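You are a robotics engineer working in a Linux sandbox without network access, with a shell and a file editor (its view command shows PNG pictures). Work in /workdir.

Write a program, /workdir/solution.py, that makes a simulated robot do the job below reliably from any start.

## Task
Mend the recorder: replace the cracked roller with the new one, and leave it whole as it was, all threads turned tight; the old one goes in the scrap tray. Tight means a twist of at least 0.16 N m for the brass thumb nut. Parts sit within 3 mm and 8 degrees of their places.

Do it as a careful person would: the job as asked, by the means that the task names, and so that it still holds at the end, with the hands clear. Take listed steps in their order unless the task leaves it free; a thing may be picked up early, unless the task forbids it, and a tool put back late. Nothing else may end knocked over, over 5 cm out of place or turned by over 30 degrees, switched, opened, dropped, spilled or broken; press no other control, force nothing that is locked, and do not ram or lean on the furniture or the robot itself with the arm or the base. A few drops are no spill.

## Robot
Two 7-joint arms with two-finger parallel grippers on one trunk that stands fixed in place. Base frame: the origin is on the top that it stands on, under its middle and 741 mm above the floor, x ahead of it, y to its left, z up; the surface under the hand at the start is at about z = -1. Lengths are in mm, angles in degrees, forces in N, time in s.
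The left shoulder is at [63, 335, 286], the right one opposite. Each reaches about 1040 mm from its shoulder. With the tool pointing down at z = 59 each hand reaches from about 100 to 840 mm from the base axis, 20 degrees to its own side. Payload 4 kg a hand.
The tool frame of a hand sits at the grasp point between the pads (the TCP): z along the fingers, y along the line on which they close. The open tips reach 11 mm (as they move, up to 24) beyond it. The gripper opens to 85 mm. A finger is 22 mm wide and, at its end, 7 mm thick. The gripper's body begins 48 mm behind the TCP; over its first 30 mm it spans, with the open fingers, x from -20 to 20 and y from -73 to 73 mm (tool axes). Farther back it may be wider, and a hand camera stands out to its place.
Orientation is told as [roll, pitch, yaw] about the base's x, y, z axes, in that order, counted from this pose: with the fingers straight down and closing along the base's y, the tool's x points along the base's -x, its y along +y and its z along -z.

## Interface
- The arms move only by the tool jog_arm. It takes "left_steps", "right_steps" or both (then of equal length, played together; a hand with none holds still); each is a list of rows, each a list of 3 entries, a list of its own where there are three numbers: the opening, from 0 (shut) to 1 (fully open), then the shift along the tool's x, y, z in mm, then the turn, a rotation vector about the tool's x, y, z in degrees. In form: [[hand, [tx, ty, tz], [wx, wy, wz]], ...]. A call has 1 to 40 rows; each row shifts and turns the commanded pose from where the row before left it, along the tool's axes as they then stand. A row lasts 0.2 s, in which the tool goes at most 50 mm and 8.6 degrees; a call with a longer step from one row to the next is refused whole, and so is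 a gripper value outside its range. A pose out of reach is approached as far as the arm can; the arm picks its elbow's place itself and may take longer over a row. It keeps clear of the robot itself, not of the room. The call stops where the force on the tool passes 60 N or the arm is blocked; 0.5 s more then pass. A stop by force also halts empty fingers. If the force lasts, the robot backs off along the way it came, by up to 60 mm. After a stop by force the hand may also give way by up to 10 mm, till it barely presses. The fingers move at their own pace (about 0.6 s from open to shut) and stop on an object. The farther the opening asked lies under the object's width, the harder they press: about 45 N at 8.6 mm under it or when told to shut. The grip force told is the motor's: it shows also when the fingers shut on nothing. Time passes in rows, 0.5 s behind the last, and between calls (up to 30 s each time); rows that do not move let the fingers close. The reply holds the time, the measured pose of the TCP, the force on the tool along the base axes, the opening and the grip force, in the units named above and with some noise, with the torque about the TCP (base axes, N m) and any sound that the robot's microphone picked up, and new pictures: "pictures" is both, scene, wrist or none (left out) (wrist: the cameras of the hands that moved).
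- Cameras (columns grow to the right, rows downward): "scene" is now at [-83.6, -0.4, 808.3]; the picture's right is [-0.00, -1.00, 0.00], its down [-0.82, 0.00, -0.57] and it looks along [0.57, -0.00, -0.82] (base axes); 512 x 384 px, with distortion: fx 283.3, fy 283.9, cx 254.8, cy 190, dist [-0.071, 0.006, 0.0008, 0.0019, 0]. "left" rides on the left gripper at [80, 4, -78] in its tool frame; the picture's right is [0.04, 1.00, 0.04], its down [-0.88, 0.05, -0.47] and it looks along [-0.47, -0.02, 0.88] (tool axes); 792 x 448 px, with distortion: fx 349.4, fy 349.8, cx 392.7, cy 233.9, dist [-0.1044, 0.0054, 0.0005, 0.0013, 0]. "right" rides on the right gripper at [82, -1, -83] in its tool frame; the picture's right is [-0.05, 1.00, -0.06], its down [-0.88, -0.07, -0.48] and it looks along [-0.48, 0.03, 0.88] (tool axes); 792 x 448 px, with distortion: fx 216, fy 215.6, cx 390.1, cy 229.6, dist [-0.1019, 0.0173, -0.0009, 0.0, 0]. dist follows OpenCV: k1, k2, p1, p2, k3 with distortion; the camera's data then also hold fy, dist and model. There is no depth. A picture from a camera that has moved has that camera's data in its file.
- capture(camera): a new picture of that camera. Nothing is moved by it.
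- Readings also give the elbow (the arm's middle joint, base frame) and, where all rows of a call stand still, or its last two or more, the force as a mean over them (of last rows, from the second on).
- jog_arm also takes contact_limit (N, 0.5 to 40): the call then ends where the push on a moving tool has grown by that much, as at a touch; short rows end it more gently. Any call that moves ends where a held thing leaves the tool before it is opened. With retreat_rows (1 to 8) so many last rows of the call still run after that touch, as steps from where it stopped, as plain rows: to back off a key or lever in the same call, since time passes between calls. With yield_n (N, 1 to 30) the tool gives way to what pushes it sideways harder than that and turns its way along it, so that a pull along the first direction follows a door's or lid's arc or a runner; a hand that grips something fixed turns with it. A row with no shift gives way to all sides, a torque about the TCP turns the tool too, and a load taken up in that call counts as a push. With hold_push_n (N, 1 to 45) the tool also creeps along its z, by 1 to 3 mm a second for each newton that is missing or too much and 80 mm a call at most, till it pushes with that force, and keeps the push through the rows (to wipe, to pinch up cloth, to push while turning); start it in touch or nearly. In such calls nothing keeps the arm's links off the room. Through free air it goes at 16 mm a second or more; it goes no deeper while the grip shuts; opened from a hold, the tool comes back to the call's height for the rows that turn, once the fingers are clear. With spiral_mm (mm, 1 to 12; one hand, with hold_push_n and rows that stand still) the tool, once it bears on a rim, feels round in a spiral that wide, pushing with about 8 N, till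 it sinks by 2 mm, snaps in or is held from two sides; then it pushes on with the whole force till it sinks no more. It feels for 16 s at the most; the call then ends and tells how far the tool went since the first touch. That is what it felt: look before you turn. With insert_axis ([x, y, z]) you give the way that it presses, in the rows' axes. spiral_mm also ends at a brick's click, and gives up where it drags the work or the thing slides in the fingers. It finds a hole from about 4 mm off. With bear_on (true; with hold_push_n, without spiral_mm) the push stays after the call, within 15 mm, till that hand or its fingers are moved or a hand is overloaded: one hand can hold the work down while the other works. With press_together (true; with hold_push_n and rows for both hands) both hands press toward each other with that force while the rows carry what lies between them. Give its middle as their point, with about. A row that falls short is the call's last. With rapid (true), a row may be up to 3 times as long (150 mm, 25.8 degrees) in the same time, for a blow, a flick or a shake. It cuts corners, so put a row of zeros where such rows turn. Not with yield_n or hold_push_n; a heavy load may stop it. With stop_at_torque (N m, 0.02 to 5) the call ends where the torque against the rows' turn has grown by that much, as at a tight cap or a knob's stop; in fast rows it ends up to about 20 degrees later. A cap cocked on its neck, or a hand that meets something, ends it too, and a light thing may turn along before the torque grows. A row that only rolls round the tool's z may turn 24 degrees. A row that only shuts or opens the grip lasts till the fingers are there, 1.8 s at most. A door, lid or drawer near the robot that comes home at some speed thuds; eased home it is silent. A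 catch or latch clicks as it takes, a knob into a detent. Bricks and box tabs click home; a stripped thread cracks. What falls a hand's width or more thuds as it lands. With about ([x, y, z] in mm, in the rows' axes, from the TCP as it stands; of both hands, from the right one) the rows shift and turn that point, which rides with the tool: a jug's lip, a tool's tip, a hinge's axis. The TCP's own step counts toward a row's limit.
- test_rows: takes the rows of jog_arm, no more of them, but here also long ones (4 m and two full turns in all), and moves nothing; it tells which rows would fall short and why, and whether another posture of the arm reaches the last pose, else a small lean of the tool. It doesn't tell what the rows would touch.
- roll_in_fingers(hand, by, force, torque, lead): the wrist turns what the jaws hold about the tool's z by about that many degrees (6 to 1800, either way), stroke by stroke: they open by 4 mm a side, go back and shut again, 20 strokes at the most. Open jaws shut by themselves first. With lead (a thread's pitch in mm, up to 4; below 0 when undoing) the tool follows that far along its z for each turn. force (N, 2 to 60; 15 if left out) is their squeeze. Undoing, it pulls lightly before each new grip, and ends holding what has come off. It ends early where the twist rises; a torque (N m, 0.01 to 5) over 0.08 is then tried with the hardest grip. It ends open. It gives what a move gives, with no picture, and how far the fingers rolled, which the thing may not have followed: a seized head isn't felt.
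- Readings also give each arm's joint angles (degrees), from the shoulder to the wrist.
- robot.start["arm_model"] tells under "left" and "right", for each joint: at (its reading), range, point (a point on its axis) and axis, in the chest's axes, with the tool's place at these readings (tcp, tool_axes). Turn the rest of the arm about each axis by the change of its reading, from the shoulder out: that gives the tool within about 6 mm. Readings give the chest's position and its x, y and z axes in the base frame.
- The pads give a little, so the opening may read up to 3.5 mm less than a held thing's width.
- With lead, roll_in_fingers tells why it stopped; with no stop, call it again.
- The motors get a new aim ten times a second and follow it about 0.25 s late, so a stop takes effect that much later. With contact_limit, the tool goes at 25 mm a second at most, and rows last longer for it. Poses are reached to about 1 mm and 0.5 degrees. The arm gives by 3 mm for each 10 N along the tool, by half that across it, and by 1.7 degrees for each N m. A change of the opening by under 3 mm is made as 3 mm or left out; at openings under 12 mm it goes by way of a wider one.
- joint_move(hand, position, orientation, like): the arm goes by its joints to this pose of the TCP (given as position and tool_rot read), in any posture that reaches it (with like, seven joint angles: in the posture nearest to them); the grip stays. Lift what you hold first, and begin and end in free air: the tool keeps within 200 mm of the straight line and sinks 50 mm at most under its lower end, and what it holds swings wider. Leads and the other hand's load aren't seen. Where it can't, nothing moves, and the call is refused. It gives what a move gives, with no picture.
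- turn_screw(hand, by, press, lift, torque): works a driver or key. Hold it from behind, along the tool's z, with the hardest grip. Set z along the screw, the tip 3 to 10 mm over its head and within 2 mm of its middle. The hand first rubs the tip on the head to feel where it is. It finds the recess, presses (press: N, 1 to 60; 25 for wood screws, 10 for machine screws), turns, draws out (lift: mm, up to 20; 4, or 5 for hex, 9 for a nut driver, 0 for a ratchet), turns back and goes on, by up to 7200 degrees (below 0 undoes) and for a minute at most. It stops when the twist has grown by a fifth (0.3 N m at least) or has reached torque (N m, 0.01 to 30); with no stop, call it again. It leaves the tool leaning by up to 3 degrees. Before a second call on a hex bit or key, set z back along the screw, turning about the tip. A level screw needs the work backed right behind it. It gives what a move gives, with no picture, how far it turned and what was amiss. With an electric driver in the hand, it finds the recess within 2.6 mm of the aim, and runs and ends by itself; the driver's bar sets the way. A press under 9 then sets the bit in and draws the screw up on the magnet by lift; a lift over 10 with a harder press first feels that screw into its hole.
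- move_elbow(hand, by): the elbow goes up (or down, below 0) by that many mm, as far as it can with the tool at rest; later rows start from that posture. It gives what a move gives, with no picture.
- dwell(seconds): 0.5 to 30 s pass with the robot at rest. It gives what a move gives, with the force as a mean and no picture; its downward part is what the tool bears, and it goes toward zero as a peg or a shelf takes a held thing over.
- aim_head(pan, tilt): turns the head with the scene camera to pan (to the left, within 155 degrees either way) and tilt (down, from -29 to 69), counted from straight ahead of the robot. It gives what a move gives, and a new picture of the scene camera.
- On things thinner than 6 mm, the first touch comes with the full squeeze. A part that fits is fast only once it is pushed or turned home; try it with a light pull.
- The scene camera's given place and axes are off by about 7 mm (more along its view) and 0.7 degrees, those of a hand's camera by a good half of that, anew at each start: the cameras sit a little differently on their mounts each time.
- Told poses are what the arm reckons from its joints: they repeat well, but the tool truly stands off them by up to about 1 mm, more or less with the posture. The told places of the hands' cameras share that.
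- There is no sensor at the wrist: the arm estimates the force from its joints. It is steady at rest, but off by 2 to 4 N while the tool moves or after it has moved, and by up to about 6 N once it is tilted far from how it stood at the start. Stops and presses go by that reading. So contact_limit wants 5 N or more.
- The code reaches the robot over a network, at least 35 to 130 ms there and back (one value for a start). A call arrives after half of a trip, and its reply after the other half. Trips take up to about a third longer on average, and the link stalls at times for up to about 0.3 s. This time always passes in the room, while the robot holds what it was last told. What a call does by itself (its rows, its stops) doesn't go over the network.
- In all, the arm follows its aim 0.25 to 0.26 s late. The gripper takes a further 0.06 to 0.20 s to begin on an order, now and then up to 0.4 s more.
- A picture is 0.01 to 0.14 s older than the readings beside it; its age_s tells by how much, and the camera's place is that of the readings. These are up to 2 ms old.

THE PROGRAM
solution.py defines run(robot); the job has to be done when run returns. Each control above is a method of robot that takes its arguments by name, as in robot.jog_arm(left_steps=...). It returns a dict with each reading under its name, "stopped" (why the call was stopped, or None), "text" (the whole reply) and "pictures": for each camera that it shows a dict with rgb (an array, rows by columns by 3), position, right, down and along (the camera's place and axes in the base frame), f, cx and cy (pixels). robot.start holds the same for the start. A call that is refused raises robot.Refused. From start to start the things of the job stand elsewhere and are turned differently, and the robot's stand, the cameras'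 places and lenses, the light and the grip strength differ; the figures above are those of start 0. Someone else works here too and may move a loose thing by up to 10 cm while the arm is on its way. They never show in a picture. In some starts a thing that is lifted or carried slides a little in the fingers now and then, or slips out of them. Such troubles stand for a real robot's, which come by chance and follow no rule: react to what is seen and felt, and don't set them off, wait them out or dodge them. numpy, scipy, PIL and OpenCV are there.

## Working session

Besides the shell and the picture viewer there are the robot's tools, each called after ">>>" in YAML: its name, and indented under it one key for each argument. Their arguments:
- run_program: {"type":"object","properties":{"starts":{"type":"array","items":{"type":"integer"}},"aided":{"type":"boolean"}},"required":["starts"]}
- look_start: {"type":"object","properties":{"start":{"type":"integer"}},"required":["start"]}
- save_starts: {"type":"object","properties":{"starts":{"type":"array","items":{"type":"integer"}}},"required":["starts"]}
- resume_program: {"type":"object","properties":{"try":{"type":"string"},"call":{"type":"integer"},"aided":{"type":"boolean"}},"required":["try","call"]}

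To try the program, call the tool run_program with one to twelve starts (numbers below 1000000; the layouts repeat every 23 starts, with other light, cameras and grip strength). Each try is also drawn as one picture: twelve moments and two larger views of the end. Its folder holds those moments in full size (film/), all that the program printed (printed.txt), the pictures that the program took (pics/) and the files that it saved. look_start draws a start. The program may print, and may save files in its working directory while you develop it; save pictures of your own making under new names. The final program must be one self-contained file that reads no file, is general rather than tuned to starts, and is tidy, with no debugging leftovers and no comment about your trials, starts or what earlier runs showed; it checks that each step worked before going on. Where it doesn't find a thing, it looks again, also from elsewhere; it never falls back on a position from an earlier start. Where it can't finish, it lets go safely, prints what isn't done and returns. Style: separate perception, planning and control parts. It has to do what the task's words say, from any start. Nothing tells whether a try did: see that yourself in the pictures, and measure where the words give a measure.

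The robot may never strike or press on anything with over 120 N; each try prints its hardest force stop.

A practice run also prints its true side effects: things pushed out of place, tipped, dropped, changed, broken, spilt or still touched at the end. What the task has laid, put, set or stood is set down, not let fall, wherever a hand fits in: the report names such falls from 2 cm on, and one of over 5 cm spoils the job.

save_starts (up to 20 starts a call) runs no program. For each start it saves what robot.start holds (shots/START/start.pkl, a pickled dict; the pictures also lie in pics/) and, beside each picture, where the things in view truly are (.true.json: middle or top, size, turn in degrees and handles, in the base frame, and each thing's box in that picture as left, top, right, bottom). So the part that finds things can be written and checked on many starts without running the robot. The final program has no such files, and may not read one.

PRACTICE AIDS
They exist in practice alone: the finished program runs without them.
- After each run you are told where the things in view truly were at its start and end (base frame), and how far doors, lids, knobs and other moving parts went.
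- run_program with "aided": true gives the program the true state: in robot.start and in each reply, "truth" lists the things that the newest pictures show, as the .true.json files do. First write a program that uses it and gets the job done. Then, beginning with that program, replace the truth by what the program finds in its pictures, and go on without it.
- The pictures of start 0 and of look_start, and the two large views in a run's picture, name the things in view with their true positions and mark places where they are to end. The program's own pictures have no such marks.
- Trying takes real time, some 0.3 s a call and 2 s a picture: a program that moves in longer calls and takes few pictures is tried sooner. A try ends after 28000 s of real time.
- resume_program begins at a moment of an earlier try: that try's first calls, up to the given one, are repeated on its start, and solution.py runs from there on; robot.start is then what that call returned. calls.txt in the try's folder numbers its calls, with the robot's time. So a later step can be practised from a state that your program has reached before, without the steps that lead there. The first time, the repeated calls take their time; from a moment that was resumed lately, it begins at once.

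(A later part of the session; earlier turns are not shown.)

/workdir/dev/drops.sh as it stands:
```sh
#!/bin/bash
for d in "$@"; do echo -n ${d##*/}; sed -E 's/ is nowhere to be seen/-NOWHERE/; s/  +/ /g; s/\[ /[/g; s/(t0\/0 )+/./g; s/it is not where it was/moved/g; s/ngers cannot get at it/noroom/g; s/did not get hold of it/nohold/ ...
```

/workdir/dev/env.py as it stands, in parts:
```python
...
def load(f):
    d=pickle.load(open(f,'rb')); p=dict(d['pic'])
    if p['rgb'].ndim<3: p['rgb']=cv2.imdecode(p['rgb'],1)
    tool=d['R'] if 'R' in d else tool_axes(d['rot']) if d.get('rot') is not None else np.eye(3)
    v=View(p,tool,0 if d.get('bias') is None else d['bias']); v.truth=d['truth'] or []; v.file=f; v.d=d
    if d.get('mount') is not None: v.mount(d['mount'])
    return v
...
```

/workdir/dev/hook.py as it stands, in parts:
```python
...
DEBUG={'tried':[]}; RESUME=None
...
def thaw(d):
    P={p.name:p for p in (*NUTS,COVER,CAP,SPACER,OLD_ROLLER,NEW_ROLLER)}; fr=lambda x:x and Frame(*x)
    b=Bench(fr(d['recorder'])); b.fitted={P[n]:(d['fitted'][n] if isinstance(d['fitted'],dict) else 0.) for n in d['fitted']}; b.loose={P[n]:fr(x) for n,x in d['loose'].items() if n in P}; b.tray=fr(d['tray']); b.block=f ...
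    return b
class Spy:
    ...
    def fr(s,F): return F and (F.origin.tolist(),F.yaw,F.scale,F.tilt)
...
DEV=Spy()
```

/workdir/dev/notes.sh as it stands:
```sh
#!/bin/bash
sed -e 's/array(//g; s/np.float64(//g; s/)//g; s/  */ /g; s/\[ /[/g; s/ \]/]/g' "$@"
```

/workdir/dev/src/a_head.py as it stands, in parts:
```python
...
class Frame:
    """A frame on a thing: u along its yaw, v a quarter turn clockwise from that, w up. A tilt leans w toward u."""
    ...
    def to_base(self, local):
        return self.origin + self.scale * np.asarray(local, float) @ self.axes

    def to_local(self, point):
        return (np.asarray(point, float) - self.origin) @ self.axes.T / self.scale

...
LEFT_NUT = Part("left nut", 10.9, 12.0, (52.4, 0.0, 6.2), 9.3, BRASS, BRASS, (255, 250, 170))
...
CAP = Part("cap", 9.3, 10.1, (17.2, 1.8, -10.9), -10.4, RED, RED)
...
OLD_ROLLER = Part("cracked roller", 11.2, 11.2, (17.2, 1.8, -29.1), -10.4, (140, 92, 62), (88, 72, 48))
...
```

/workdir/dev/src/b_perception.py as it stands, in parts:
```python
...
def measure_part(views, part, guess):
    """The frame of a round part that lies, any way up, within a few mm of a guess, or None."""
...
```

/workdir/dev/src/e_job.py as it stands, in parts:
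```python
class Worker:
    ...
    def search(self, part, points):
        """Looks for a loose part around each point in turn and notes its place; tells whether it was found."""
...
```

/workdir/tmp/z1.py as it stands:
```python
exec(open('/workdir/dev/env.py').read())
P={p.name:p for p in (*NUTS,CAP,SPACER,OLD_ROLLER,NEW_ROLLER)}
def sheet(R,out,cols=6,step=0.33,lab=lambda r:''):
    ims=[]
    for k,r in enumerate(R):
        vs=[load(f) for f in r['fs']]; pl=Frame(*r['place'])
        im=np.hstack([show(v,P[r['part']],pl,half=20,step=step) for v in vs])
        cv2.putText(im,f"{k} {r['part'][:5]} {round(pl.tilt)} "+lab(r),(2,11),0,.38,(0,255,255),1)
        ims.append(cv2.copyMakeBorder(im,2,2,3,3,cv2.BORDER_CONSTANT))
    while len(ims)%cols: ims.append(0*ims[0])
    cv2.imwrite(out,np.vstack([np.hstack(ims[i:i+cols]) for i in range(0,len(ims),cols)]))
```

>>> run_program:
  starts: [1,2,3,5,6,8,11,12,13,18]
  aided: true

```text
start 1: the program ran to its end; ended at 2424 s after 1520 calls; force stops 0; side effects: none; picture: runs/041_start1/film.png
truly, at the start (base frame, mm): new roller middle [624.0, 73.0, 10.0], turned -53.0 degrees; head cover middle [550.0, 172.0, 95.0], turned 86.0 degrees; brass thumb nut middle [546.0, 120.0, 121.0], turned 86.0 degrees; brass thumb nut middle [554.0, 225.0, 121.0], turned 86.0 degrees; reel scrap top [527.0, -148.0, 9.0], turned -150.0 degrees; recorder leaflet middle [221.0, 318.0, 121.0], turned 89.0 degrees; reel tape recorder middle [492.0, 177.0, 64.0], turned 86.0 degrees; recorder project board middle [509.0, 168.0, 6.0], turned 86.0 degrees; scrap tray middle [527.0, -148.0, 16.0], turned -150.0 degrees; tour t-shirt middle [256.0, -301.0, 28.0], its own corners (two of the hem, then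 the upper outer ends) [[236.0, -239.0, -5.0], [279.0, -293.0, -5.0], [237.0, -406.0, -5.0], [215.0, -322.0, -6.0]], the middle of its top edge [233.0, -315.0, 70.0], 17% lying open
truly, at the end (base frame, mm): new roller middle [444.0, 426.0, 10.0], turned 177.0 degrees; roller spacer middle [535.0, 414.0, 9.0], turned 77.0 degrees; head cover middle [711.0, 433.0, 18.0], turned -131.0 degrees; roller cap middle [492.0, 418.0, 10.0], turned -97.0 degrees; brass thumb nut middle [465.0, 380.0, 11.0], turned 18.0 degrees; brass thumb nut middle [512.0, 376.0, 11.0], turned 134.0 degrees; cracked roller middle [519.0, 456.0, 10.0], turned 95.0 degrees; reel scrap top [527.0, -149.0, 9.0], turned -150.0 degrees; recorder leaflet middle [221.0, 318.0, 121.0], turned 89.0 degrees; red patch plug middle [475.0, 573.0, 0.0], turned -13.0 degrees; red patch plug middle [411.0, 614.0, 0.0], turned 167.0 degrees; tour t-shirt middle [256.0, -301.0, 28.0], its own corners (two of the hem, then the upper outer ends) [[236.0, -239.0, -5.0], [279.0, -293.0, -5.0], [237.0, -406.0, -5.0], [215.0, -322.0, -6.0]], the middle of its top edge [233.0, -315.0, 70.0], 17% lying open; orange patch plug middle [394.0, 617.0, 0.0], turned 7.0 degrees; orange patch plug middle [316.0, 592.0, 0.0], turned -175.0 degrees; reel tape recorder middle [492.0, 177.0, 64.0], turned 85.0 degrees
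The new roller is in, the recorder is whole again and the cracked roller is in the scrap tray.

start 2: the program ran to its end; ended at 2342 s after 1384 calls; force stops 0; side effects: reel roller worn was dropped, not set down; picture: runs/041_start2/film.png
truly, at the start (base frame, mm): new roller middle [512.0, -191.0, 20.0], turned -63.0 degrees; head cover middle [546.0, 39.0, 102.0], turned 95.0 degrees; brass thumb nut middle [550.0, -15.0, 128.0], turned 95.0 degrees; brass thumb nut middle [541.0, 94.0, 128.0], turned 95.0 degrees; reel scrap top [405.0, -183.0, 12.0], turned 0.0 degrees; scrap tray middle [405.0, -183.0, 19.0], turned 0.0 degrees; reel tape recorder middle [485.0, 34.0, 70.0], turned 95.0 degrees; recorder leaflet middle [186.0, -22.0, 126.0], turned 92.0 degrees; tour t-shirt middle [265.0, -423.0, 31.0], its own corners (two of the hem, then the upper outer ends) [[244.0, -362.0, -2.0], [288.0, -415.0, -2.0], [248.0, -528.0, -2.0], [225.0, -445.0, -3.0]], the middle of its top edge [242.0, -438.0, 73.0], 17% lying open; recorder project board middle [510.0, 50.0, 9.0], turned 87.0 degrees
truly, at the end (base frame, mm): new roller middle [495.0, -251.0, 14.0], turned 104.0 degrees; head cover middle [547.0, 37.0, 111.0], turned 95.0 degrees; roller cap middle [476.0, 303.0, 13.0], turned 46.0 degrees; brass thumb nut middle [426.0, 260.0, 14.0], turned 90.0 degrees; brass thumb nut middle [474.0, 241.0, 14.0], turned -2.0 degrees; cracked roller middle [448.0, 260.0, 20.0], turned 84.0 degrees; reel scrap top [405.0, -183.0, 12.0], turned 0.0 degrees; red patch plug middle [427.0, 496.0, 3.0], turned -174.0 degrees; red patch plug middle [463.0, 494.0, 3.0], turned -41.0 degrees; orange patch plug middle [388.0, 498.0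, 3.0], turned -13.0 degrees; tour t-shirt middle [265.0, -423.0, 31.0], its own corners (two of the hem, then the upper outer ends) [[244.0, -362.0, -2.0], [288.0, -415.0, -2.0], [248.0, -528.0, -2.0], [225.0, -445.0, -3.0]], the middle of its top edge [242.0, -438.0, 73.0], 17% lying open; orange patch plug middle [352.0, 500.0, 3.0], turned -167.0 degrees; red patch lead middle [451.0, 604.0, -1.0]; orange patch lead middle [376.0, 608.0, -1.0]
The new roller is in, the recorder is whole again and the cracked roller is in the scrap tray.

start 3: the program ran to its end; ended at 2290 s after 1341 calls; force stops 0; side effects: reel roller worn was dropped, not set down; picture: runs/041_start3/film.png
truly, at the start (base frame, mm): new roller middle [566.0, -196.0, 22.0], turned 40.0 degrees; head cover middle [576.0, 57.0, 101.0], turned 103.0 degrees; brass thumb nut middle [588.0, 5.0, 127.0], turned 103.0 degrees; brass thumb nut middle [563.0, 108.0, 127.0], turned 103.0 degrees; reel scrap top [472.0, -212.0, 15.0], turned -80.0 degrees; reel tape recorder middle [519.0, 43.0, 70.0], turned 103.0 degrees; recorder leaflet middle [256.0, 39.0, 129.0], turned 87.0 degrees; recorder project board middle [541.0, 25.0, 11.0], turned 92.0 degrees; scrap tray middle [472.0, -212.0, 22.0], turned -80.0 degrees
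truly, at the end (base frame, mm): new roller middle [459.0, 317.0, 16.0], turned 123.0 degrees; roller spacer middle [488.0, 283.0, 14.0], turned -155.0 degrees; head cover middle [614.0, 332.0, 30.0], turned -128.0 degrees; roller cap middle [445.0, 273.0, 15.0], turned 160.0 degrees; brass thumb nut middle [430.0, 227.0, 17.0], turned 7.0 degrees; brass thumb nut middle [477.0, 238.0, 17.0], turned 2.0 degrees; cracked roller middle [523.0, 236.0, 16.0], turned 154.0 degrees; reel scrap top [472.0, -212.0, 15.0], turned -80.0 degrees; tour t-shirt middle [342.0, -469.0, 34.0], its own corners (two of the hem, then the upper outer ends) [[315.0, -410.0, 1.0], [364.0, -459.0, 1.0], [335.0, -575.0, 1.0], [304.0, -495.0, 0.0]], the middle of its top edge [321.0, -486.0, 76.0], 17% lying open; red patch plug middle [488.0, 465.0, 6.0], turned -11.0 degrees; red patch plug middle [393.0, 513.0, 6.0], turned 164.0 degrees; orange patch plug middle [355.0, 465.0, 6.0], turned 5.0 degrees; orange patch plug middle [303.0, 483.0, 6.0], turned 144.0 degrees; orange patch lead middle [358.0, 575.0, 2.0]; red patch lead middle [480.0, 588.0, 2.0]; scrap tray middle [472.0, -212.0, 22.0], turned -80.0 degrees
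The new roller is in, the recorder is whole again and the cracked roller is in the scrap tray.

start 5: the program ran to its end; ended at 2940 s after 1686 calls; force stops 0; side effects: reel roller on the floor; reel cover on the floor; reel roller worn was dropped, not set down; picture: runs/041_start5/film.png
truly, at the start (base frame, mm): new roller middle [504.0, -164.0, 9.0], turned -3.0 degrees; head cover middle [561.0, 0.0, 93.0], turned 84.0 degrees; brass thumb nut middle [555.0, -52.0, 119.0], turned 84.0 degrees; brass thumb nut middle [567.0, 52.0, 119.0], turned 84.0 degrees; reel scrap top [406.0, -202.0, 8.0], turned 175.0 degrees; reel tape recorder middle [503.0, 6.0, 63.0], turned 84.0 degrees; scrap tray middle [406.0, -202.0, 15.0], turned 175.0 degrees; recorder project board middle [512.0, 3.0, 4.0], turned 87.0 degrees; recorder leaflet middle [186.0, 18.0, 115.0], turned 83.0 degrees; tour t-shirt middle [267.0, -471.0, 27.0], its own corners (two of the hem, then the upper outer ends) [[246.0, -410.0, -7.0], [290.0, -463.0, -7.0], [251.0, -576.0, -6.0], [227.0, -493.0, -7.0]], the middle of its top edge [245.0, -486.0, 69.0], 17% lying open
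truly, at the end (base frame, mm): brass thumb nut middle [558.0, 193.0, 9.0], turned 9.0 degrees; cracked roller middle [542.0, 178.0, 9.0], turned 146.0 degrees; reel scrap top [406.0, -203.0, 8.0], turned 175.0 degrees; red patch plug middle [429.0, 448.0, -1.0], turned -174.0 degrees; red patch plug middle [464.0, 446.0, -1.0], turned -39.0 degrees; orange patch plug middle [389.0, 450.0, -1.0], turned -12.0 degrees; tour t-shirt middle [267.0, -471.0, 27.0], its own corners (two of the hem, then the upper outer ends) [[246.0, -410.0, -7.0], [290.0, -463.0, -7.0], [251.0, -576.0, -6.0], [227.0, -493.0, -7.0]], the middle of its top edge [245.0, -486.0, 69.0], 17% lying open; orange patch plug middle [354.0, 452.0, -1.0], turned -168.0 degrees; red patch lead middle [452.0, 556.0, -5.0]; orange patch lead middle [377.0, 561.0, -5.0]; scrap tray middle [406.0, -203.0, 15.0], turned 175.0 degrees
The new roller is in, the recorder is whole again and the cracked roller is in the scrap tray.

start 6: the program ran to its end; ended at 2566 s after 1579 calls; force stops 0; side effects: none; picture: runs/041_start6/film.png
truly, at the start (base frame, mm): new roller middle [645.0, -80.0, 11.0], turned -36.0 degrees; head cover middle [558.0, -38.0, 96.0], turned 79.0 degrees; brass thumb nut middle [548.0, -90.0, 122.0], turned 79.0 degrees; brass thumb nut middle [568.0, 14.0, 122.0], turned 79.0 degrees; reel scrap top [512.0, -338.0, 11.0], turned -175.0 degrees; reel tape recorder middle [501.0, -27.0, 65.0], turned 79.0 degrees; recorder project board middle [524.0, -38.0, 6.0], turned 85.0 degrees; recorder leaflet middle [207.0, -27.0, 120.0], turned 100.0 degrees; scrap tray middle [512.0, -339.0, 18.0], turned -175.0 degrees; tour t-shirt middle [262.0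, -503.0, 29.0], its own corners (two of the hem, then the upper outer ends) [[243.0, -441.0, -5.0], [286.0, -495.0, -5.0], [242.0, -607.0, -4.0], [221.0, -523.0, -5.0]], the middle of its top edge [239.0, -516.0, 71.0], 17% lying open
truly, at the end (base frame, mm): new roller middle [425.0, -240.0, 11.0], turned -161.0 degrees; roller spacer middle [459.0, -267.0, 9.0], turned -143.0 degrees; head cover middle [634.0, 188.0, 25.0], turned 79.0 degrees; roller cap middle [467.0, -224.0, 10.0], turned -140.0 degrees; brass thumb nut middle [492.0, 179.0, 12.0], turned 9.0 degrees; brass thumb nut middle [542.0, 169.0, 12.0], turned 67.0 degrees; cracked roller middle [530.0, 216.0, 11.0], turned 125.0 degrees; reel scrap top [512.0, -339.0, 11.0], turned -174.0 degrees; orange patch plug middle [417.0, 413.0, 1.0], turned -12.0 degrees; red patch plug middle [456.0, 410.0, 1.0], turned -124.0 degrees; orange patch plug middle [381.0, 417.0, 1.0], turned -174.0 degrees; red patch plug middle [490.0, 416.0, 1.0], turned -175.0 degrees; tour t-shirt middle [262.0, -503.0, 29.0], its own corners (two of the hem, then the upper outer ends) [[243.0, -441.0, -5.0], [286.0, -495.0, -5.0], [242.0, -607.0, -4.0], [221.0, -523.0, -5.0]], the middle of its top edge [239.0, -516.0, 71.0], 17% lying open; orange patch lead middle [408.0, 525.0, -3.0]; scrap tray middle [512.0, -340.0, 18.0], turned -174.0 degrees; red patch lead middle [475.0, 523.0, -3.0]
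The new roller is in, the recorder is whole again and the cracked roller is in the scrap tray.

start 8: the program ran to its end; ended at 2102 s after 1225 calls; force stops 0; side effects: none; picture: runs/041_start8/film.png
truly, at the start (base frame, mm): head cover middle [569.0, 24.0, 95.0], turned 85.0 degrees; brass thumb nut middle [565.0, -28.0, 121.0], turned 85.0 degrees; brass thumb nut middle [573.0, 75.0, 121.0], turned 85.0 degrees; reel scrap top [443.0, -193.0, 10.0], turned 147.0 degrees; scrap tray middle [443.0, -193.0, 17.0], turned 147.0 degrees; recorder leaflet middle [232.0, -61.0, 124.0], turned 92.0 degrees; tour t-shirt middle [318.0, -459.0, 30.0], its own corners (two of the hem, then the upper outer ends) [[291.0, -400.0, -4.0], [340.0, -448.0, -4.0], [311.0, -565.0, -3.0], [279.0, -484.0, -4.0]], the middle of its top edge [296.0, -475.0, 72.0], 17% lying open; reel tape recorder middle [512.0, 28.0, 65.0], turned 85.0 degrees; recorder project board middle [517.0, 36.0, 7.0], turned 92.0 degrees
truly, at the end (base frame, mm): new roller middle [540.0, 318.0, 12.0], turned 81.0 degrees; roller spacer middle [492.0, 282.0, 10.0], turned -14.0 degrees; head cover middle [589.0, 295.0, 26.0], turned -85.0 degrees; roller cap middle [489.0, 239.0, 11.0], turned -116.0 degrees; brass thumb nut middle [536.0, 271.0, 12.0], turned -108.0 degrees; brass thumb nut middle [532.0, 224.0, 12.0], turned -154.0 degrees; cracked roller middle [451.0, 214.0, 12.0], turned 130.0 degrees; reel scrap top [444.0, -193.0, 10.0], turned 147.0 degrees; tour t-shirt middle [318.0, -459.0, 30.0], its own corners (two of the hem, then the upper outer ends) [[291.0, -400.0, -4.0], [340.0, -448.0, -4.0], [311.0, -565.0, -3.0], [279.0, -484.0, -4.0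]], the middle of its top edge [296.0, -475.0, 72.0], 17% lying open; red patch plug middle [429.0, 472.0, 2.0], turned -28.0 degrees; red patch plug middle [393.0, 471.0, 2.0], turned -171.0 degrees; orange patch plug middle [354.0, 470.0, 2.0], turned -5.0 degrees; orange patch plug middle [318.0, 468.0, 2.0], turned -166.0 degrees; red patch lead middle [406.0, 581.0, -2.0]; orange patch lead middle [331.0, 579.0, -2.0]; scrap tray middle [444.0, -193.0, 17.0], turned 147.0 degrees
The new roller is in, the recorder is whole again and the cracked roller is in the scrap tray.

start 11: the program ran to its end; ended at 2567 s after 1511 calls; force stops 0; side effects: none; picture: runs/041_start11/film.png
truly, at the start (base frame, mm): new roller middle [562.0, -203.0, 14.0], turned -9.0 degrees; head cover middle [566.0, -30.0, 101.0], turned 86.0 degrees; brass thumb nut middle [562.0, -84.0, 128.0], turned 86.0 degrees; brass thumb nut middle [569.0, 25.0, 128.0], turned 86.0 degrees; reel scrap top [435.0, -296.0, 12.0], turned -164.0 degrees; recorder leaflet middle [198.0, 8.0, 122.0], turned 97.0 degrees; reel tape recorder middle [505.0, -26.0, 70.0], turned 86.0 degrees; scrap tray middle [435.0, -296.0, 18.0], turned -164.0 degrees; recorder project board middle [514.0, -21.0, 9.0], turned 86.0 degrees; tour t-shirt middle [264.0, -492.0, 31.0], its own corners (two of the hem, then the upper outer ends) [[244.0, -430.0, -2.0], [287.0, -484.0, -2.0], [246.0, -596.0, -2.0], [224.0, -513.0, -3.0]], the middle of its top edge [241.0, -506.0, 73.0], 17% lying open
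truly, at the end (base frame, mm): new roller middle [535.0, -324.0, 14.0], turned 68.0 degrees; roller spacer middle [507.0, 227.0, 12.0], turned -44.0 degrees; head cover middle [724.0, 251.0, 20.0], turned -145.0 degrees; roller cap middle [483.0, -217.0, 13.0], turned 56.0 degrees; brass thumb nut middle [417.0, -223.0, 14.0], turned -72.0 degrees; brass thumb nut middle [520.0, 183.0, 14.0], turned 3.0 degrees; cracked roller middle [469.0, 186.0, 14.0], turned -38.0 degrees; reel scrap top [435.0, -296.0, 12.0], turned -164.0 degrees; red patch plug middle [435.0, 424.0, 3.0], turned -176.0 degrees; orange patch plug middle [396.0, 427.0, 3.0], turned -12.0 degrees; red patch plug middle [471.0, 422.0, 3.0], turned -32.0 degrees; orange patch plug middle [361.0, 429.0, 3.0], turned -173.0 degrees; tour t-shirt middle [264.0, -492.0, 31.0], its own corners (two of the hem, then the upper outer ends) [[244.0, -430.0, -2.0], [287.0, -484.0, -2.0], [246.0, -596.0, -2.0], [224.0, -513.0, -3.0]], the middle of its top edge [241.0, -506.0, 73.0], 17% lying open; red patch lead middle [461.0, 534.0, -1.0]; orange patch lead middle [385.0, 539.0, -1.0]; scrap tray middle [435.0, -296.0, 18.0], turned -164.0 degrees
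The new roller is in, the recorder is whole again and the cracked roller is in the scrap tray.

start 12: the program ran to its end; ended at 2641 s after 1566 calls; force stops 0; side effects: none; picture: runs/041_start12/film.png
truly, at the start (base frame, mm): new roller middle [527.0, -248.0, 10.0], turned -169.0 degrees; head cover middle [572.0, -1.0, 98.0], turned 83.0 degrees; brass thumb nut middle [565.0, -56.0, 126.0], turned 83.0 degrees; brass thumb nut middle [578.0, 54.0, 126.0], turned 83.0 degrees; reel scrap top [439.0, -213.0, 8.0], turned -105.0 degrees; scrap tray middle [439.0, -213.0, 15.0], turned -105.0 degrees; red patch lead middle [465.0, 570.0, -5.0]; orange patch lead middle [390.0, 572.0, -5.0]; red patch plug middle [445.0, 460.0, -1.0], turned -173.0 degrees; red patch plug middle [481.0, 459.0, -1.0], turned -32.0 degrees; orange patch plug middle [406.0, 461.0, -1.0], turned -9.0 degrees; orange patch plug middle [370.0, 462.0, -1.0], turned -169.0 degrees; tour t-shirt middle [316.0, -463.0, 27.0], its own corners (two of the hem, then the upper outer ends) [[293.0, -403.0, -7.0], [339.0, -454.0, -7.0], [303.0, -568.0, -7.0], [276.0, -487.0, -7.0]], the middle of its top edge [294.0, -478.0, 69.0], 17% lying open; recorder leaflet middle [241.0, 23.0, 120.0], turned 94.0 degrees; reel tape recorder middle [511.0, 6.0, 66.0], turned 83.0 degrees
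truly, at the end (base frame, mm): new roller middle [470.0, 281.0, 10.0], turned -126.0 degrees; roller spacer middle [479.0, 200.0, 8.0], turned -72.0 degrees; head cover middle [574.0, 301.0, 25.0], turned -64.0 degrees; roller cap middle [549.0, 256.0, 9.0], turned -51.0 degrees; brass thumb nut middle [501.0, 242.0, 10.0], turned 114.0 degrees; brass thumb nut middle [541.0, 213.0, 10.0], turned 156.0 degrees; cracked roller middle [518.0, 291.0, 10.0], turned 3.0 degrees; reel scrap top [439.0, -213.0, 8.0], turned -105.0 degrees; tour t-shirt middle [316.0, -463.0, 27.0], its own corners (two of the hem, then the upper outer ends) [[293.0, -403.0, -7.0], [339.0, -454.0, -7.0], [303.0, -568.0, -7.0], [276.0, -487.0, -7.0]], the middle of its top edge [294.0, -478.0, 69.0], 17% lying open; red patch plug middle [445.0, 460.0, -1.0], turned -173.0 degrees; orange patch plug middle [406.0, 461.0, -1.0], turned -9.0 degrees; red patch plug middle [481.0, 459.0, -1.0], turned -32.0 degrees; orange patch plug middle [370.0, 462.0, -1.0], turned -169.0 degrees; red patch lead middle [465.0, 570.0, -5.0]; orange patch lead middle [390.0, 572.0, -5.0]; scrap tray middle [439.0, -213.0, 15.0], turned -105.0 degrees
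The new roller is in, the recorder is whole again and the cracked roller is in the scrap tray.

start 13: the program ran to its end; ended at 2407 s after 1348 calls; force stops 0; side effects: reel roller worn was dropped, not set down; picture: runs/041_start13/film.png
truly, at the start (base frame, mm): new roller middle [627.0, -152.0, 14.0], turned -44.0 degrees; head cover middle [552.0, 78.0, 97.0], turned 94.0 degrees; brass thumb nut middle [556.0, 26.0, 123.0], turned 94.0 degrees; brass thumb nut middle [548.0, 130.0, 123.0], turned 94.0 degrees; reel scrap top [606.0, -256.0, 12.0], turned 158.0 degrees; scrap tray middle [606.0, -256.0, 19.0], turned 158.0 degrees; reel tape recorder middle [495.0, 73.0, 67.0], turned 94.0 degrees; tour t-shirt middle [345.0, -446.0, 32.0], its own corners (two of the hem, then the upper outer ends) [[315.0, -388.0, -1.0], [367.0, -434.0, -1.0], [344.0, -552.0, -1.0], [309.0, -474.0, -2.0]], the middle of its top edge [325.0, -463.0, 74.0], 17% lying open; recorder leaflet middle [200.0, -19.0, 121.0], turned 89.0 degrees; recorder project board middle [517.0, 59.0, 9.0], turned 95.0 degrees
truly, at the end (base frame, mm): new roller middle [436.0, 254.0, 14.0], turned -106.0 degrees; roller spacer middle [492.0, 315.0, 12.0], turned -78.0 degrees; head cover middle [691.0, 178.0, 17.0], turned 106.0 degrees; roller cap middle [465.0, 349.0, 13.0], turned -97.0 degrees; brass thumb nut middle [450.0, 303.0, 15.0], turned -114.0 degrees; brass thumb nut middle [483.0, 269.0, 15.0], turned -81.0 degrees; cracked roller middle [568.0, 140.0, 89.0], turned -123.0 degrees; reel scrap top [606.0, -256.0, 12.0], turned 158.0 degrees; tour t-shirt middle [345.0, -446.0, 32.0], its own corners (two of the hem, then the upper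 outer ends) [[315.0, -388.0, -1.0], [367.0, -434.0, -1.0], [344.0, -552.0, -1.0], [309.0, -474.0, -2.0]], the middle of its top edge [325.0, -463.0, 74.0], 17% lying open; red patch plug middle [399.0, 474.0, 4.0], turned -147.0 degrees; red patch plug middle [410.0, 522.0, 4.0], turned -122.0 degrees; orange patch plug middle [327.0, 485.0, 4.0], turned 5.0 degrees; orange patch plug middle [292.0, 481.0, 4.0], turned -160.0 degrees; red patch lead middle [309.0, 547.0, 5.0]; orange patch lead middle [299.0, 591.0, 0.0]; scrap tray middle [606.0, -256.0, 19.0], turned 158.0 degrees
The new roller is in, the recorder is whole again and the cracked roller is in the scrap tray.

start 18: the program ran to its end; ended at 3592 s after 2090 calls; force stops 0; side effects: none; picture: runs/041_start18/film.png
truly, at the start (base frame, mm): head cover middle [610.0, 156.0, 104.0], turned 86.0 degrees; brass thumb nut middle [607.0, 102.0, 130.0], turned 86.0 degrees; brass thumb nut middle [614.0, 210.0, 130.0], turned 86.0 degrees; reel scrap top [507.0, -146.0, 16.0], turned 22.0 degrees; recorder leaflet middle [270.0, 296.0, 128.0], turned 73.0 degrees; scrap tray middle [506.0, -147.0, 23.0], turned 22.0 degrees; tour t-shirt middle [285.0, -295.0, 34.0], its own corners (two of the hem, then the upper outer ends) [[268.0, -232.0, 0.0], [309.0, -288.0, 0.0], [262.0, -398.0, 0.0], [244.0, -314.0, 0.0]], the middle of its top edge [262.0, -308.0, 75.0], 17% lying open; reel tape recorder middle [550.0, 160.0, 72.0], turned 86.0 degrees
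truly, at the end (base frame, mm): new roller middle [500.0, 415.0, 16.0], turned -149.0 degrees; roller spacer middle [547.0, 408.0, 14.0], turned -34.0 degrees; head cover middle [651.0, 377.0, 34.0], turned 125.0 degrees; roller cap middle [521.0, 371.0, 15.0], turned 7.0 degrees; brass thumb nut middle [579.0, 218.0, 94.0], turned 77.0 degrees; brass thumb nut middle [570.0, 369.0, 17.0], turned -137.0 degrees; cracked roller middle [582.0, 443.0, 16.0], turned 153.0 degrees; reel scrap top [506.0, -147.0, 16.0], turned 22.0 degrees; recorder leaflet middle [270.0, 296.0, 128.0], turned 73.0 degrees; tour t-shirt middle [285.0, -295.0, 34.0], its own corners (two of the hem, then the upper outer ends) [[268.0, -232.0, 0.0], [309.0, -288.0, 0.0], [262.0, -398.0, 0.0], [244.0, -314.0, 0.0]], the middle of its top edge [262.0, -308.0, 75.0], 17% lying open; red patch plug middle [557.0, 558.0, 5.0], turned -171.0 degrees; orange patch plug middle [385.0, 622.0, 5.0], turned -158.0 degrees; orange patch plug middle [454.0, 669.0, 5.0], turned 24.0 degrees; red patch lead middle [510.0, 675.0, 1.0]
The new roller is in, the recorder is whole again and the cracked roller is in the scrap tray.
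```

```bash
cd /workdir && cat runs/041_start*/drops.txt | grep -v cover | grep -c "@"; cat runs/041_start*/drops.txt | grep -v cover | grep -c "HELD"; for d in runs/041_start*; do dev/drops.sh $d | grep -E "start|LOST|FALSE|cover|SB" | sed -E 's/HELD \[[^]]*\]/HELD/; s/cracked roller/old/; s/LOST ([0-9]+) [a-z]*-NOWHERE/LOST \1 unseen/' | cut -c1-150; done; grep -h "SETBACK Slip" runs/041*/notes.txt | grep -vc "persist>step$"; grep -h " picked " runs/041*/notes.txt | wc -l
```

```text
96
87
041_start1
 288 right nut .@ [153 -78 -103] 180 d 37 t0/180 t0/180 t0/180 SB379: nohold t0/180 t0/180 HELD 180 
 649 cap .@ [119 -10 -30] 88 d 36 FALSEPOS 690 t87/88 t87/88 .HELD 0 
 1066 old .@ [78 -12 -33] 0 d 30 .SB1117: nohold .HELD 0 
 1268 cover .@ [53 10 -9] 10 d 27 t-2/10 t-2/10 .HELD 0 
 1350 cover .@ [92 8 -10] 11 d 42 t6/11 t6/11 .HELD 0 
 1431 cover .@ [273 139 -96] 168 d 141 LOST 1518 unseen 
041_start11
 614 cap .@ [-28 -21 -30] 85 d 31 t84/85 t101/85 t180/180 t86/85 SB708: noroom t92/85 t90/85 SB729: noroom t95/85 t96/85 t180/180 t89/90 SB800: noroom
 1418 cover .@ [280 135 -98] 167 d 153 LOST 1509 unseen 
041_start12
 505 spacer .SB526: nohold .@ [179 -9 -106] 0 d 90 .SB622: noroom .HELD 0 
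 1380 cover .@ [136 20 -20] 0 d 35 t1/0 t-1/0 .HELD 0 
 1469 cover .@ [286 -33 -89] 180 d 183 LOST 1564 unseen 
041_start13
 295 right nut .@ [106 -19 -33] 180 d 57 t0/180 t0/180 t0/180 HELD 180 SB484: it sticks .
 1051 old .@ [60 21 -28] 90 d 41 LOST 1146 unseen 
 1250 cover .@ [88 149 -101] 180 d 125 LOST 1346 unseen 
041_start18
 287 right nut .@ [58 -34 -28] 90 d 35 t84/90 t84/90 SB357: noroom t84/90 t83/90  ... SB672: moved t70/90 FALSEPOS 735 SB735: moved t85/90 t87/90 SB75
 940 cap .@ [392 -16 -111] 90 d 282 FALSEPOS 982 FALSEPOS 991 FALSEPOS 1000 FALSEPOS 1009 FALSEPOS 1031 FALSEPOS 1040 FALSEPOS 1049 FALSEPOS 1058 FALS
 1728 cover .@ [228 18 -89] 0 d 34 .HELD 0 
 1784 cover .@ [197 24 -54] 35 d 9 LOST 2088 unseen 
041_start2
 502 spacer .@ [186 6 -106] 180 d 48 t0/180 t0/180 SB549: noroom t0/180 t0/180  ... LOST 675 finoroom 
 677 cap SB703: moved .@ [166 -36 -105] 0 d 33 .HELD 0 
 804 old .@ [220 -76 -98] 90 d 31 LOST 895 unseen 
 1143 cover .@ [-2 7 -10] 46 d 62 SB1198: nohold SB1377: not where it should be LOST 1377 s not where it should be 
041_start3
 672 old .@ [183 -5 -104] 180 d 29 t0/180 t0/180 SB716: noroom t0/180 t0/180  ... LOST 833 finoroom 
 1037 cap .@ [75 -20 -30] 90 d 42 FALSEPOS 1075 t86/90 t86/90 .HELD 0 
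 1185 cover .@ [217 21 -90] 0 d 45 .HELD 0 
 1243 cover .@ [258 100 -90] 180 d 171 LOST 1339 unseen 
041_start5
 249 left nut .@ [153 -49 -99] 90 d 40 t86/90 t85/90 SB303: noroom t87/90 t85/90  ... LOST 527 finoroom 
 825 cap .@ [129 -4 -30] 90 d 59 FALSEPOS 866 t88/90 t89/90 SB887: it sticks t91/88 t92/88 t180/180 t89/88 .HELD 0 
 1009 old .@ [176 -39 -104] 0 d 20 FALSEPOS 1047 FALSEPOS 1052 FALSEPOS 1072 FALSEPOS 1077 FALSEPOS 1089 FALSEPOS 1094 FALSEPOS 1099 FALSEPOS 1104 FAL
 1308 cap .@ [156 -82 -105] 180 d 49 FALSEPOS 1349 FALSEPOS 1354 FALSEPOS 1359 t180/180 t180/180 SB1385: noroom t180/180 t180/180  ... LOST 1507 finor
 1509 new roller .@ [-395 177 -852] 90 d 560 LOST 1597 unseen 
 1599 cover .@ [448 313 -843] 0 d 377 LOST 1684 unseen 
041_start6
 1189 cover .@ [213 27 -90] 0 d 42 .HELD 0 
 1249 cover .@ [69 1 -8] 7 d 31 t1/7 t1/7 .HELD 0 
 1337 cover .@ [107 14 -14] 8 d 24 t7/8 t7/8 .HELD 0 
 1416 cover .@ [96 6 -11] 10 d 40 t6/10 t6/10 .HELD 0 
 1499 cover .@ [132 20 -19] 0 d 34 t-0/0 t-1/0 .HELD 0 
041_start8
 927 old t0/180 @ [71 -15 -34] 0 d 25 .FALSEPOS 969 SB969: moved .FALSEPOS 993 SB993: moved .HELD 0 
 1132 cover .@ [275 -3 -89] 180 d 183 LOST 1223 unseen 
9
362
```

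```bash
cd /workdir && cat > tmp/z6.py <<'E'
exec(open('/workdir/tmp/z1.py').read())
import re
def pair(d,n):
    fs=[f for f in sorted(glob.glob(d+'/v*.pkl')) if int(f.split('/v')[-1][:4])<=n]; return fs[-2:]
def rec(d,n,part,local=None,radius=30):
    fs=pair(d,n); vs=[load(f) for f in fs]; b=thaw(vs[0].d['state'])
    if local is None:
        l=[l for l in open(d+'/notes.txt') if l.startswith(f'{n} ') and 'close' in l][0]; local=eval(re.search(r'array\((\[[^]]*\])',l).group(1))
    pl=measure_part(vs,part,Frame(b.recorder.to_base(local),scale=b.scale)); print(d[9:],n,part.name,b.recorder.to_local(DEBUG['place'].origin).round(),bool(pl),DEBUG['parts'].round(2).tolist())
    return dict(fs=fs,part=part.name,place=DEV.fr(DEBUG['place']))
E
python - <<'E'
exec(open('/workdir/tmp/z6.py').read())
r='runs/041_start'
S=[rec(r+'1',690,CAP),rec(r+'3',1075,CAP),rec(r+'5',866,CAP),rec(r+'18',982,CAP),rec(r+'18',1031,CAP),rec(r+'5',1349,CAP),rec(r+'8',969,OLD_ROLLER),rec(r+'18',735,LEFT_NUT)]
for d,n0,loc in (('13',1051,(60,21,-28)),('2',804,(220,-76,-98))):
    ns=[int(l.split()[0]) for l in open(r+d+'/notes.txt') if 'search cracked' in l and int(l.split()[0])>n0][:2]
    S+=[rec(r+d,n,OLD_ROLLER,loc) for n in ns]
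sheet(S,'tmp/m.png',cols=6,step=.33)
E
grep -h -A3 "^10[6-9]. .*search cracked" runs/041_start13/notes.txt | dev/notes.sh | cut -c1-150 | head -8
```

```text
start1 690 cap [ 86.   8. -38.] True [[1.39, 0.08, 1.0, -0.21, 0.24], [1.18, 0.04, 0.0, 0.22, 0.0]]
start3 1075 cap [ 87.  22. -37.] True [[1.43, 0.04, 1.0, -0.06, 0.22], [1.3, 0.04, 1.0, 0.05, 0.0]]
start5 866 cap [ 87.  18. -35.] True [[1.28, 0.04, 1.0, 0.22, 0.17], [1.26, 0.04, 1.0, 0.1, 0.05]]
start18 982 cap [ 87.  23. -36.] True [[1.27, 0.03, 1.0, 0.1, -0.13], [1.21, 0.03, 1.0, 0.04, -0.16]]
start18 1031 cap [ 86.  23. -35.] True [[1.34, 0.02, 1.0, -0.42, 0.16], [1.18, 0.02, 1.0, 0.16, 0.11]]
start5 1349 cap [ 87.  10. -38.] True [[1.5, 0.03, 1.0, 0.06, 0.19], [1.29, 0.03, 1.0, 0.17, 0.06]]
start8 969 cracked roller [ 87.  13. -37.] True [[1.21, 0.05, 1.0, 0.36, 0.15], [1.49, 0.04, 1.0, 0.13, -0.15]]
start18 735 left nut [ 58. -31. -33.] False [[1.18, 0.19, 1.0, 0.65, -0.0], [0.94, 0.14, 0.0, 0.66, -0.23]]
start13 1083 cracked roller [ 61.  22. -28.] True [[1.09, 0.19, 1.0, 0.06, -0.0], [1.24, 0.11, 1.0, 0.28, 0.06]]
start13 1096 cracked roller [ 62.  21. -26.] True [[1.08, 0.28, 1.0, 0.21, -0.02], [1.28, 0.09, 1.0, 1.02, -0.0]]
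start2 840 cracked roller [220. -77. -99.] False [[0.83, 0.06, 1.0, 0.32, 0.21], [0.76, 0.05, 1.0, 0.44, 0.25]]
start2 853 cracked roller [220. -77. -99.] False [[0.8, 0.05, 1.0, 0.25, 0.25], [0.64, 0.07, 1.0, 0.17, 0.27]]
1083 1746 search cracked roller None ('true', [60., 21., -28.], 90 1
1090 1766 felt cracked roller False -9.2 ([15.91, 43.81, 1.13], 90
1096 1772 search cracked roller None ('true', [60., 21., -28.], 90 8
1101 1784 search cracked roller None ('true', [60., 21., -28.], 90 8
1108 1800 search cracked roller None ('true', [60., 21., -28.], 90 8
1115 1818 search cracked roller None ('true', [60., 21., -28.], 90 8
```

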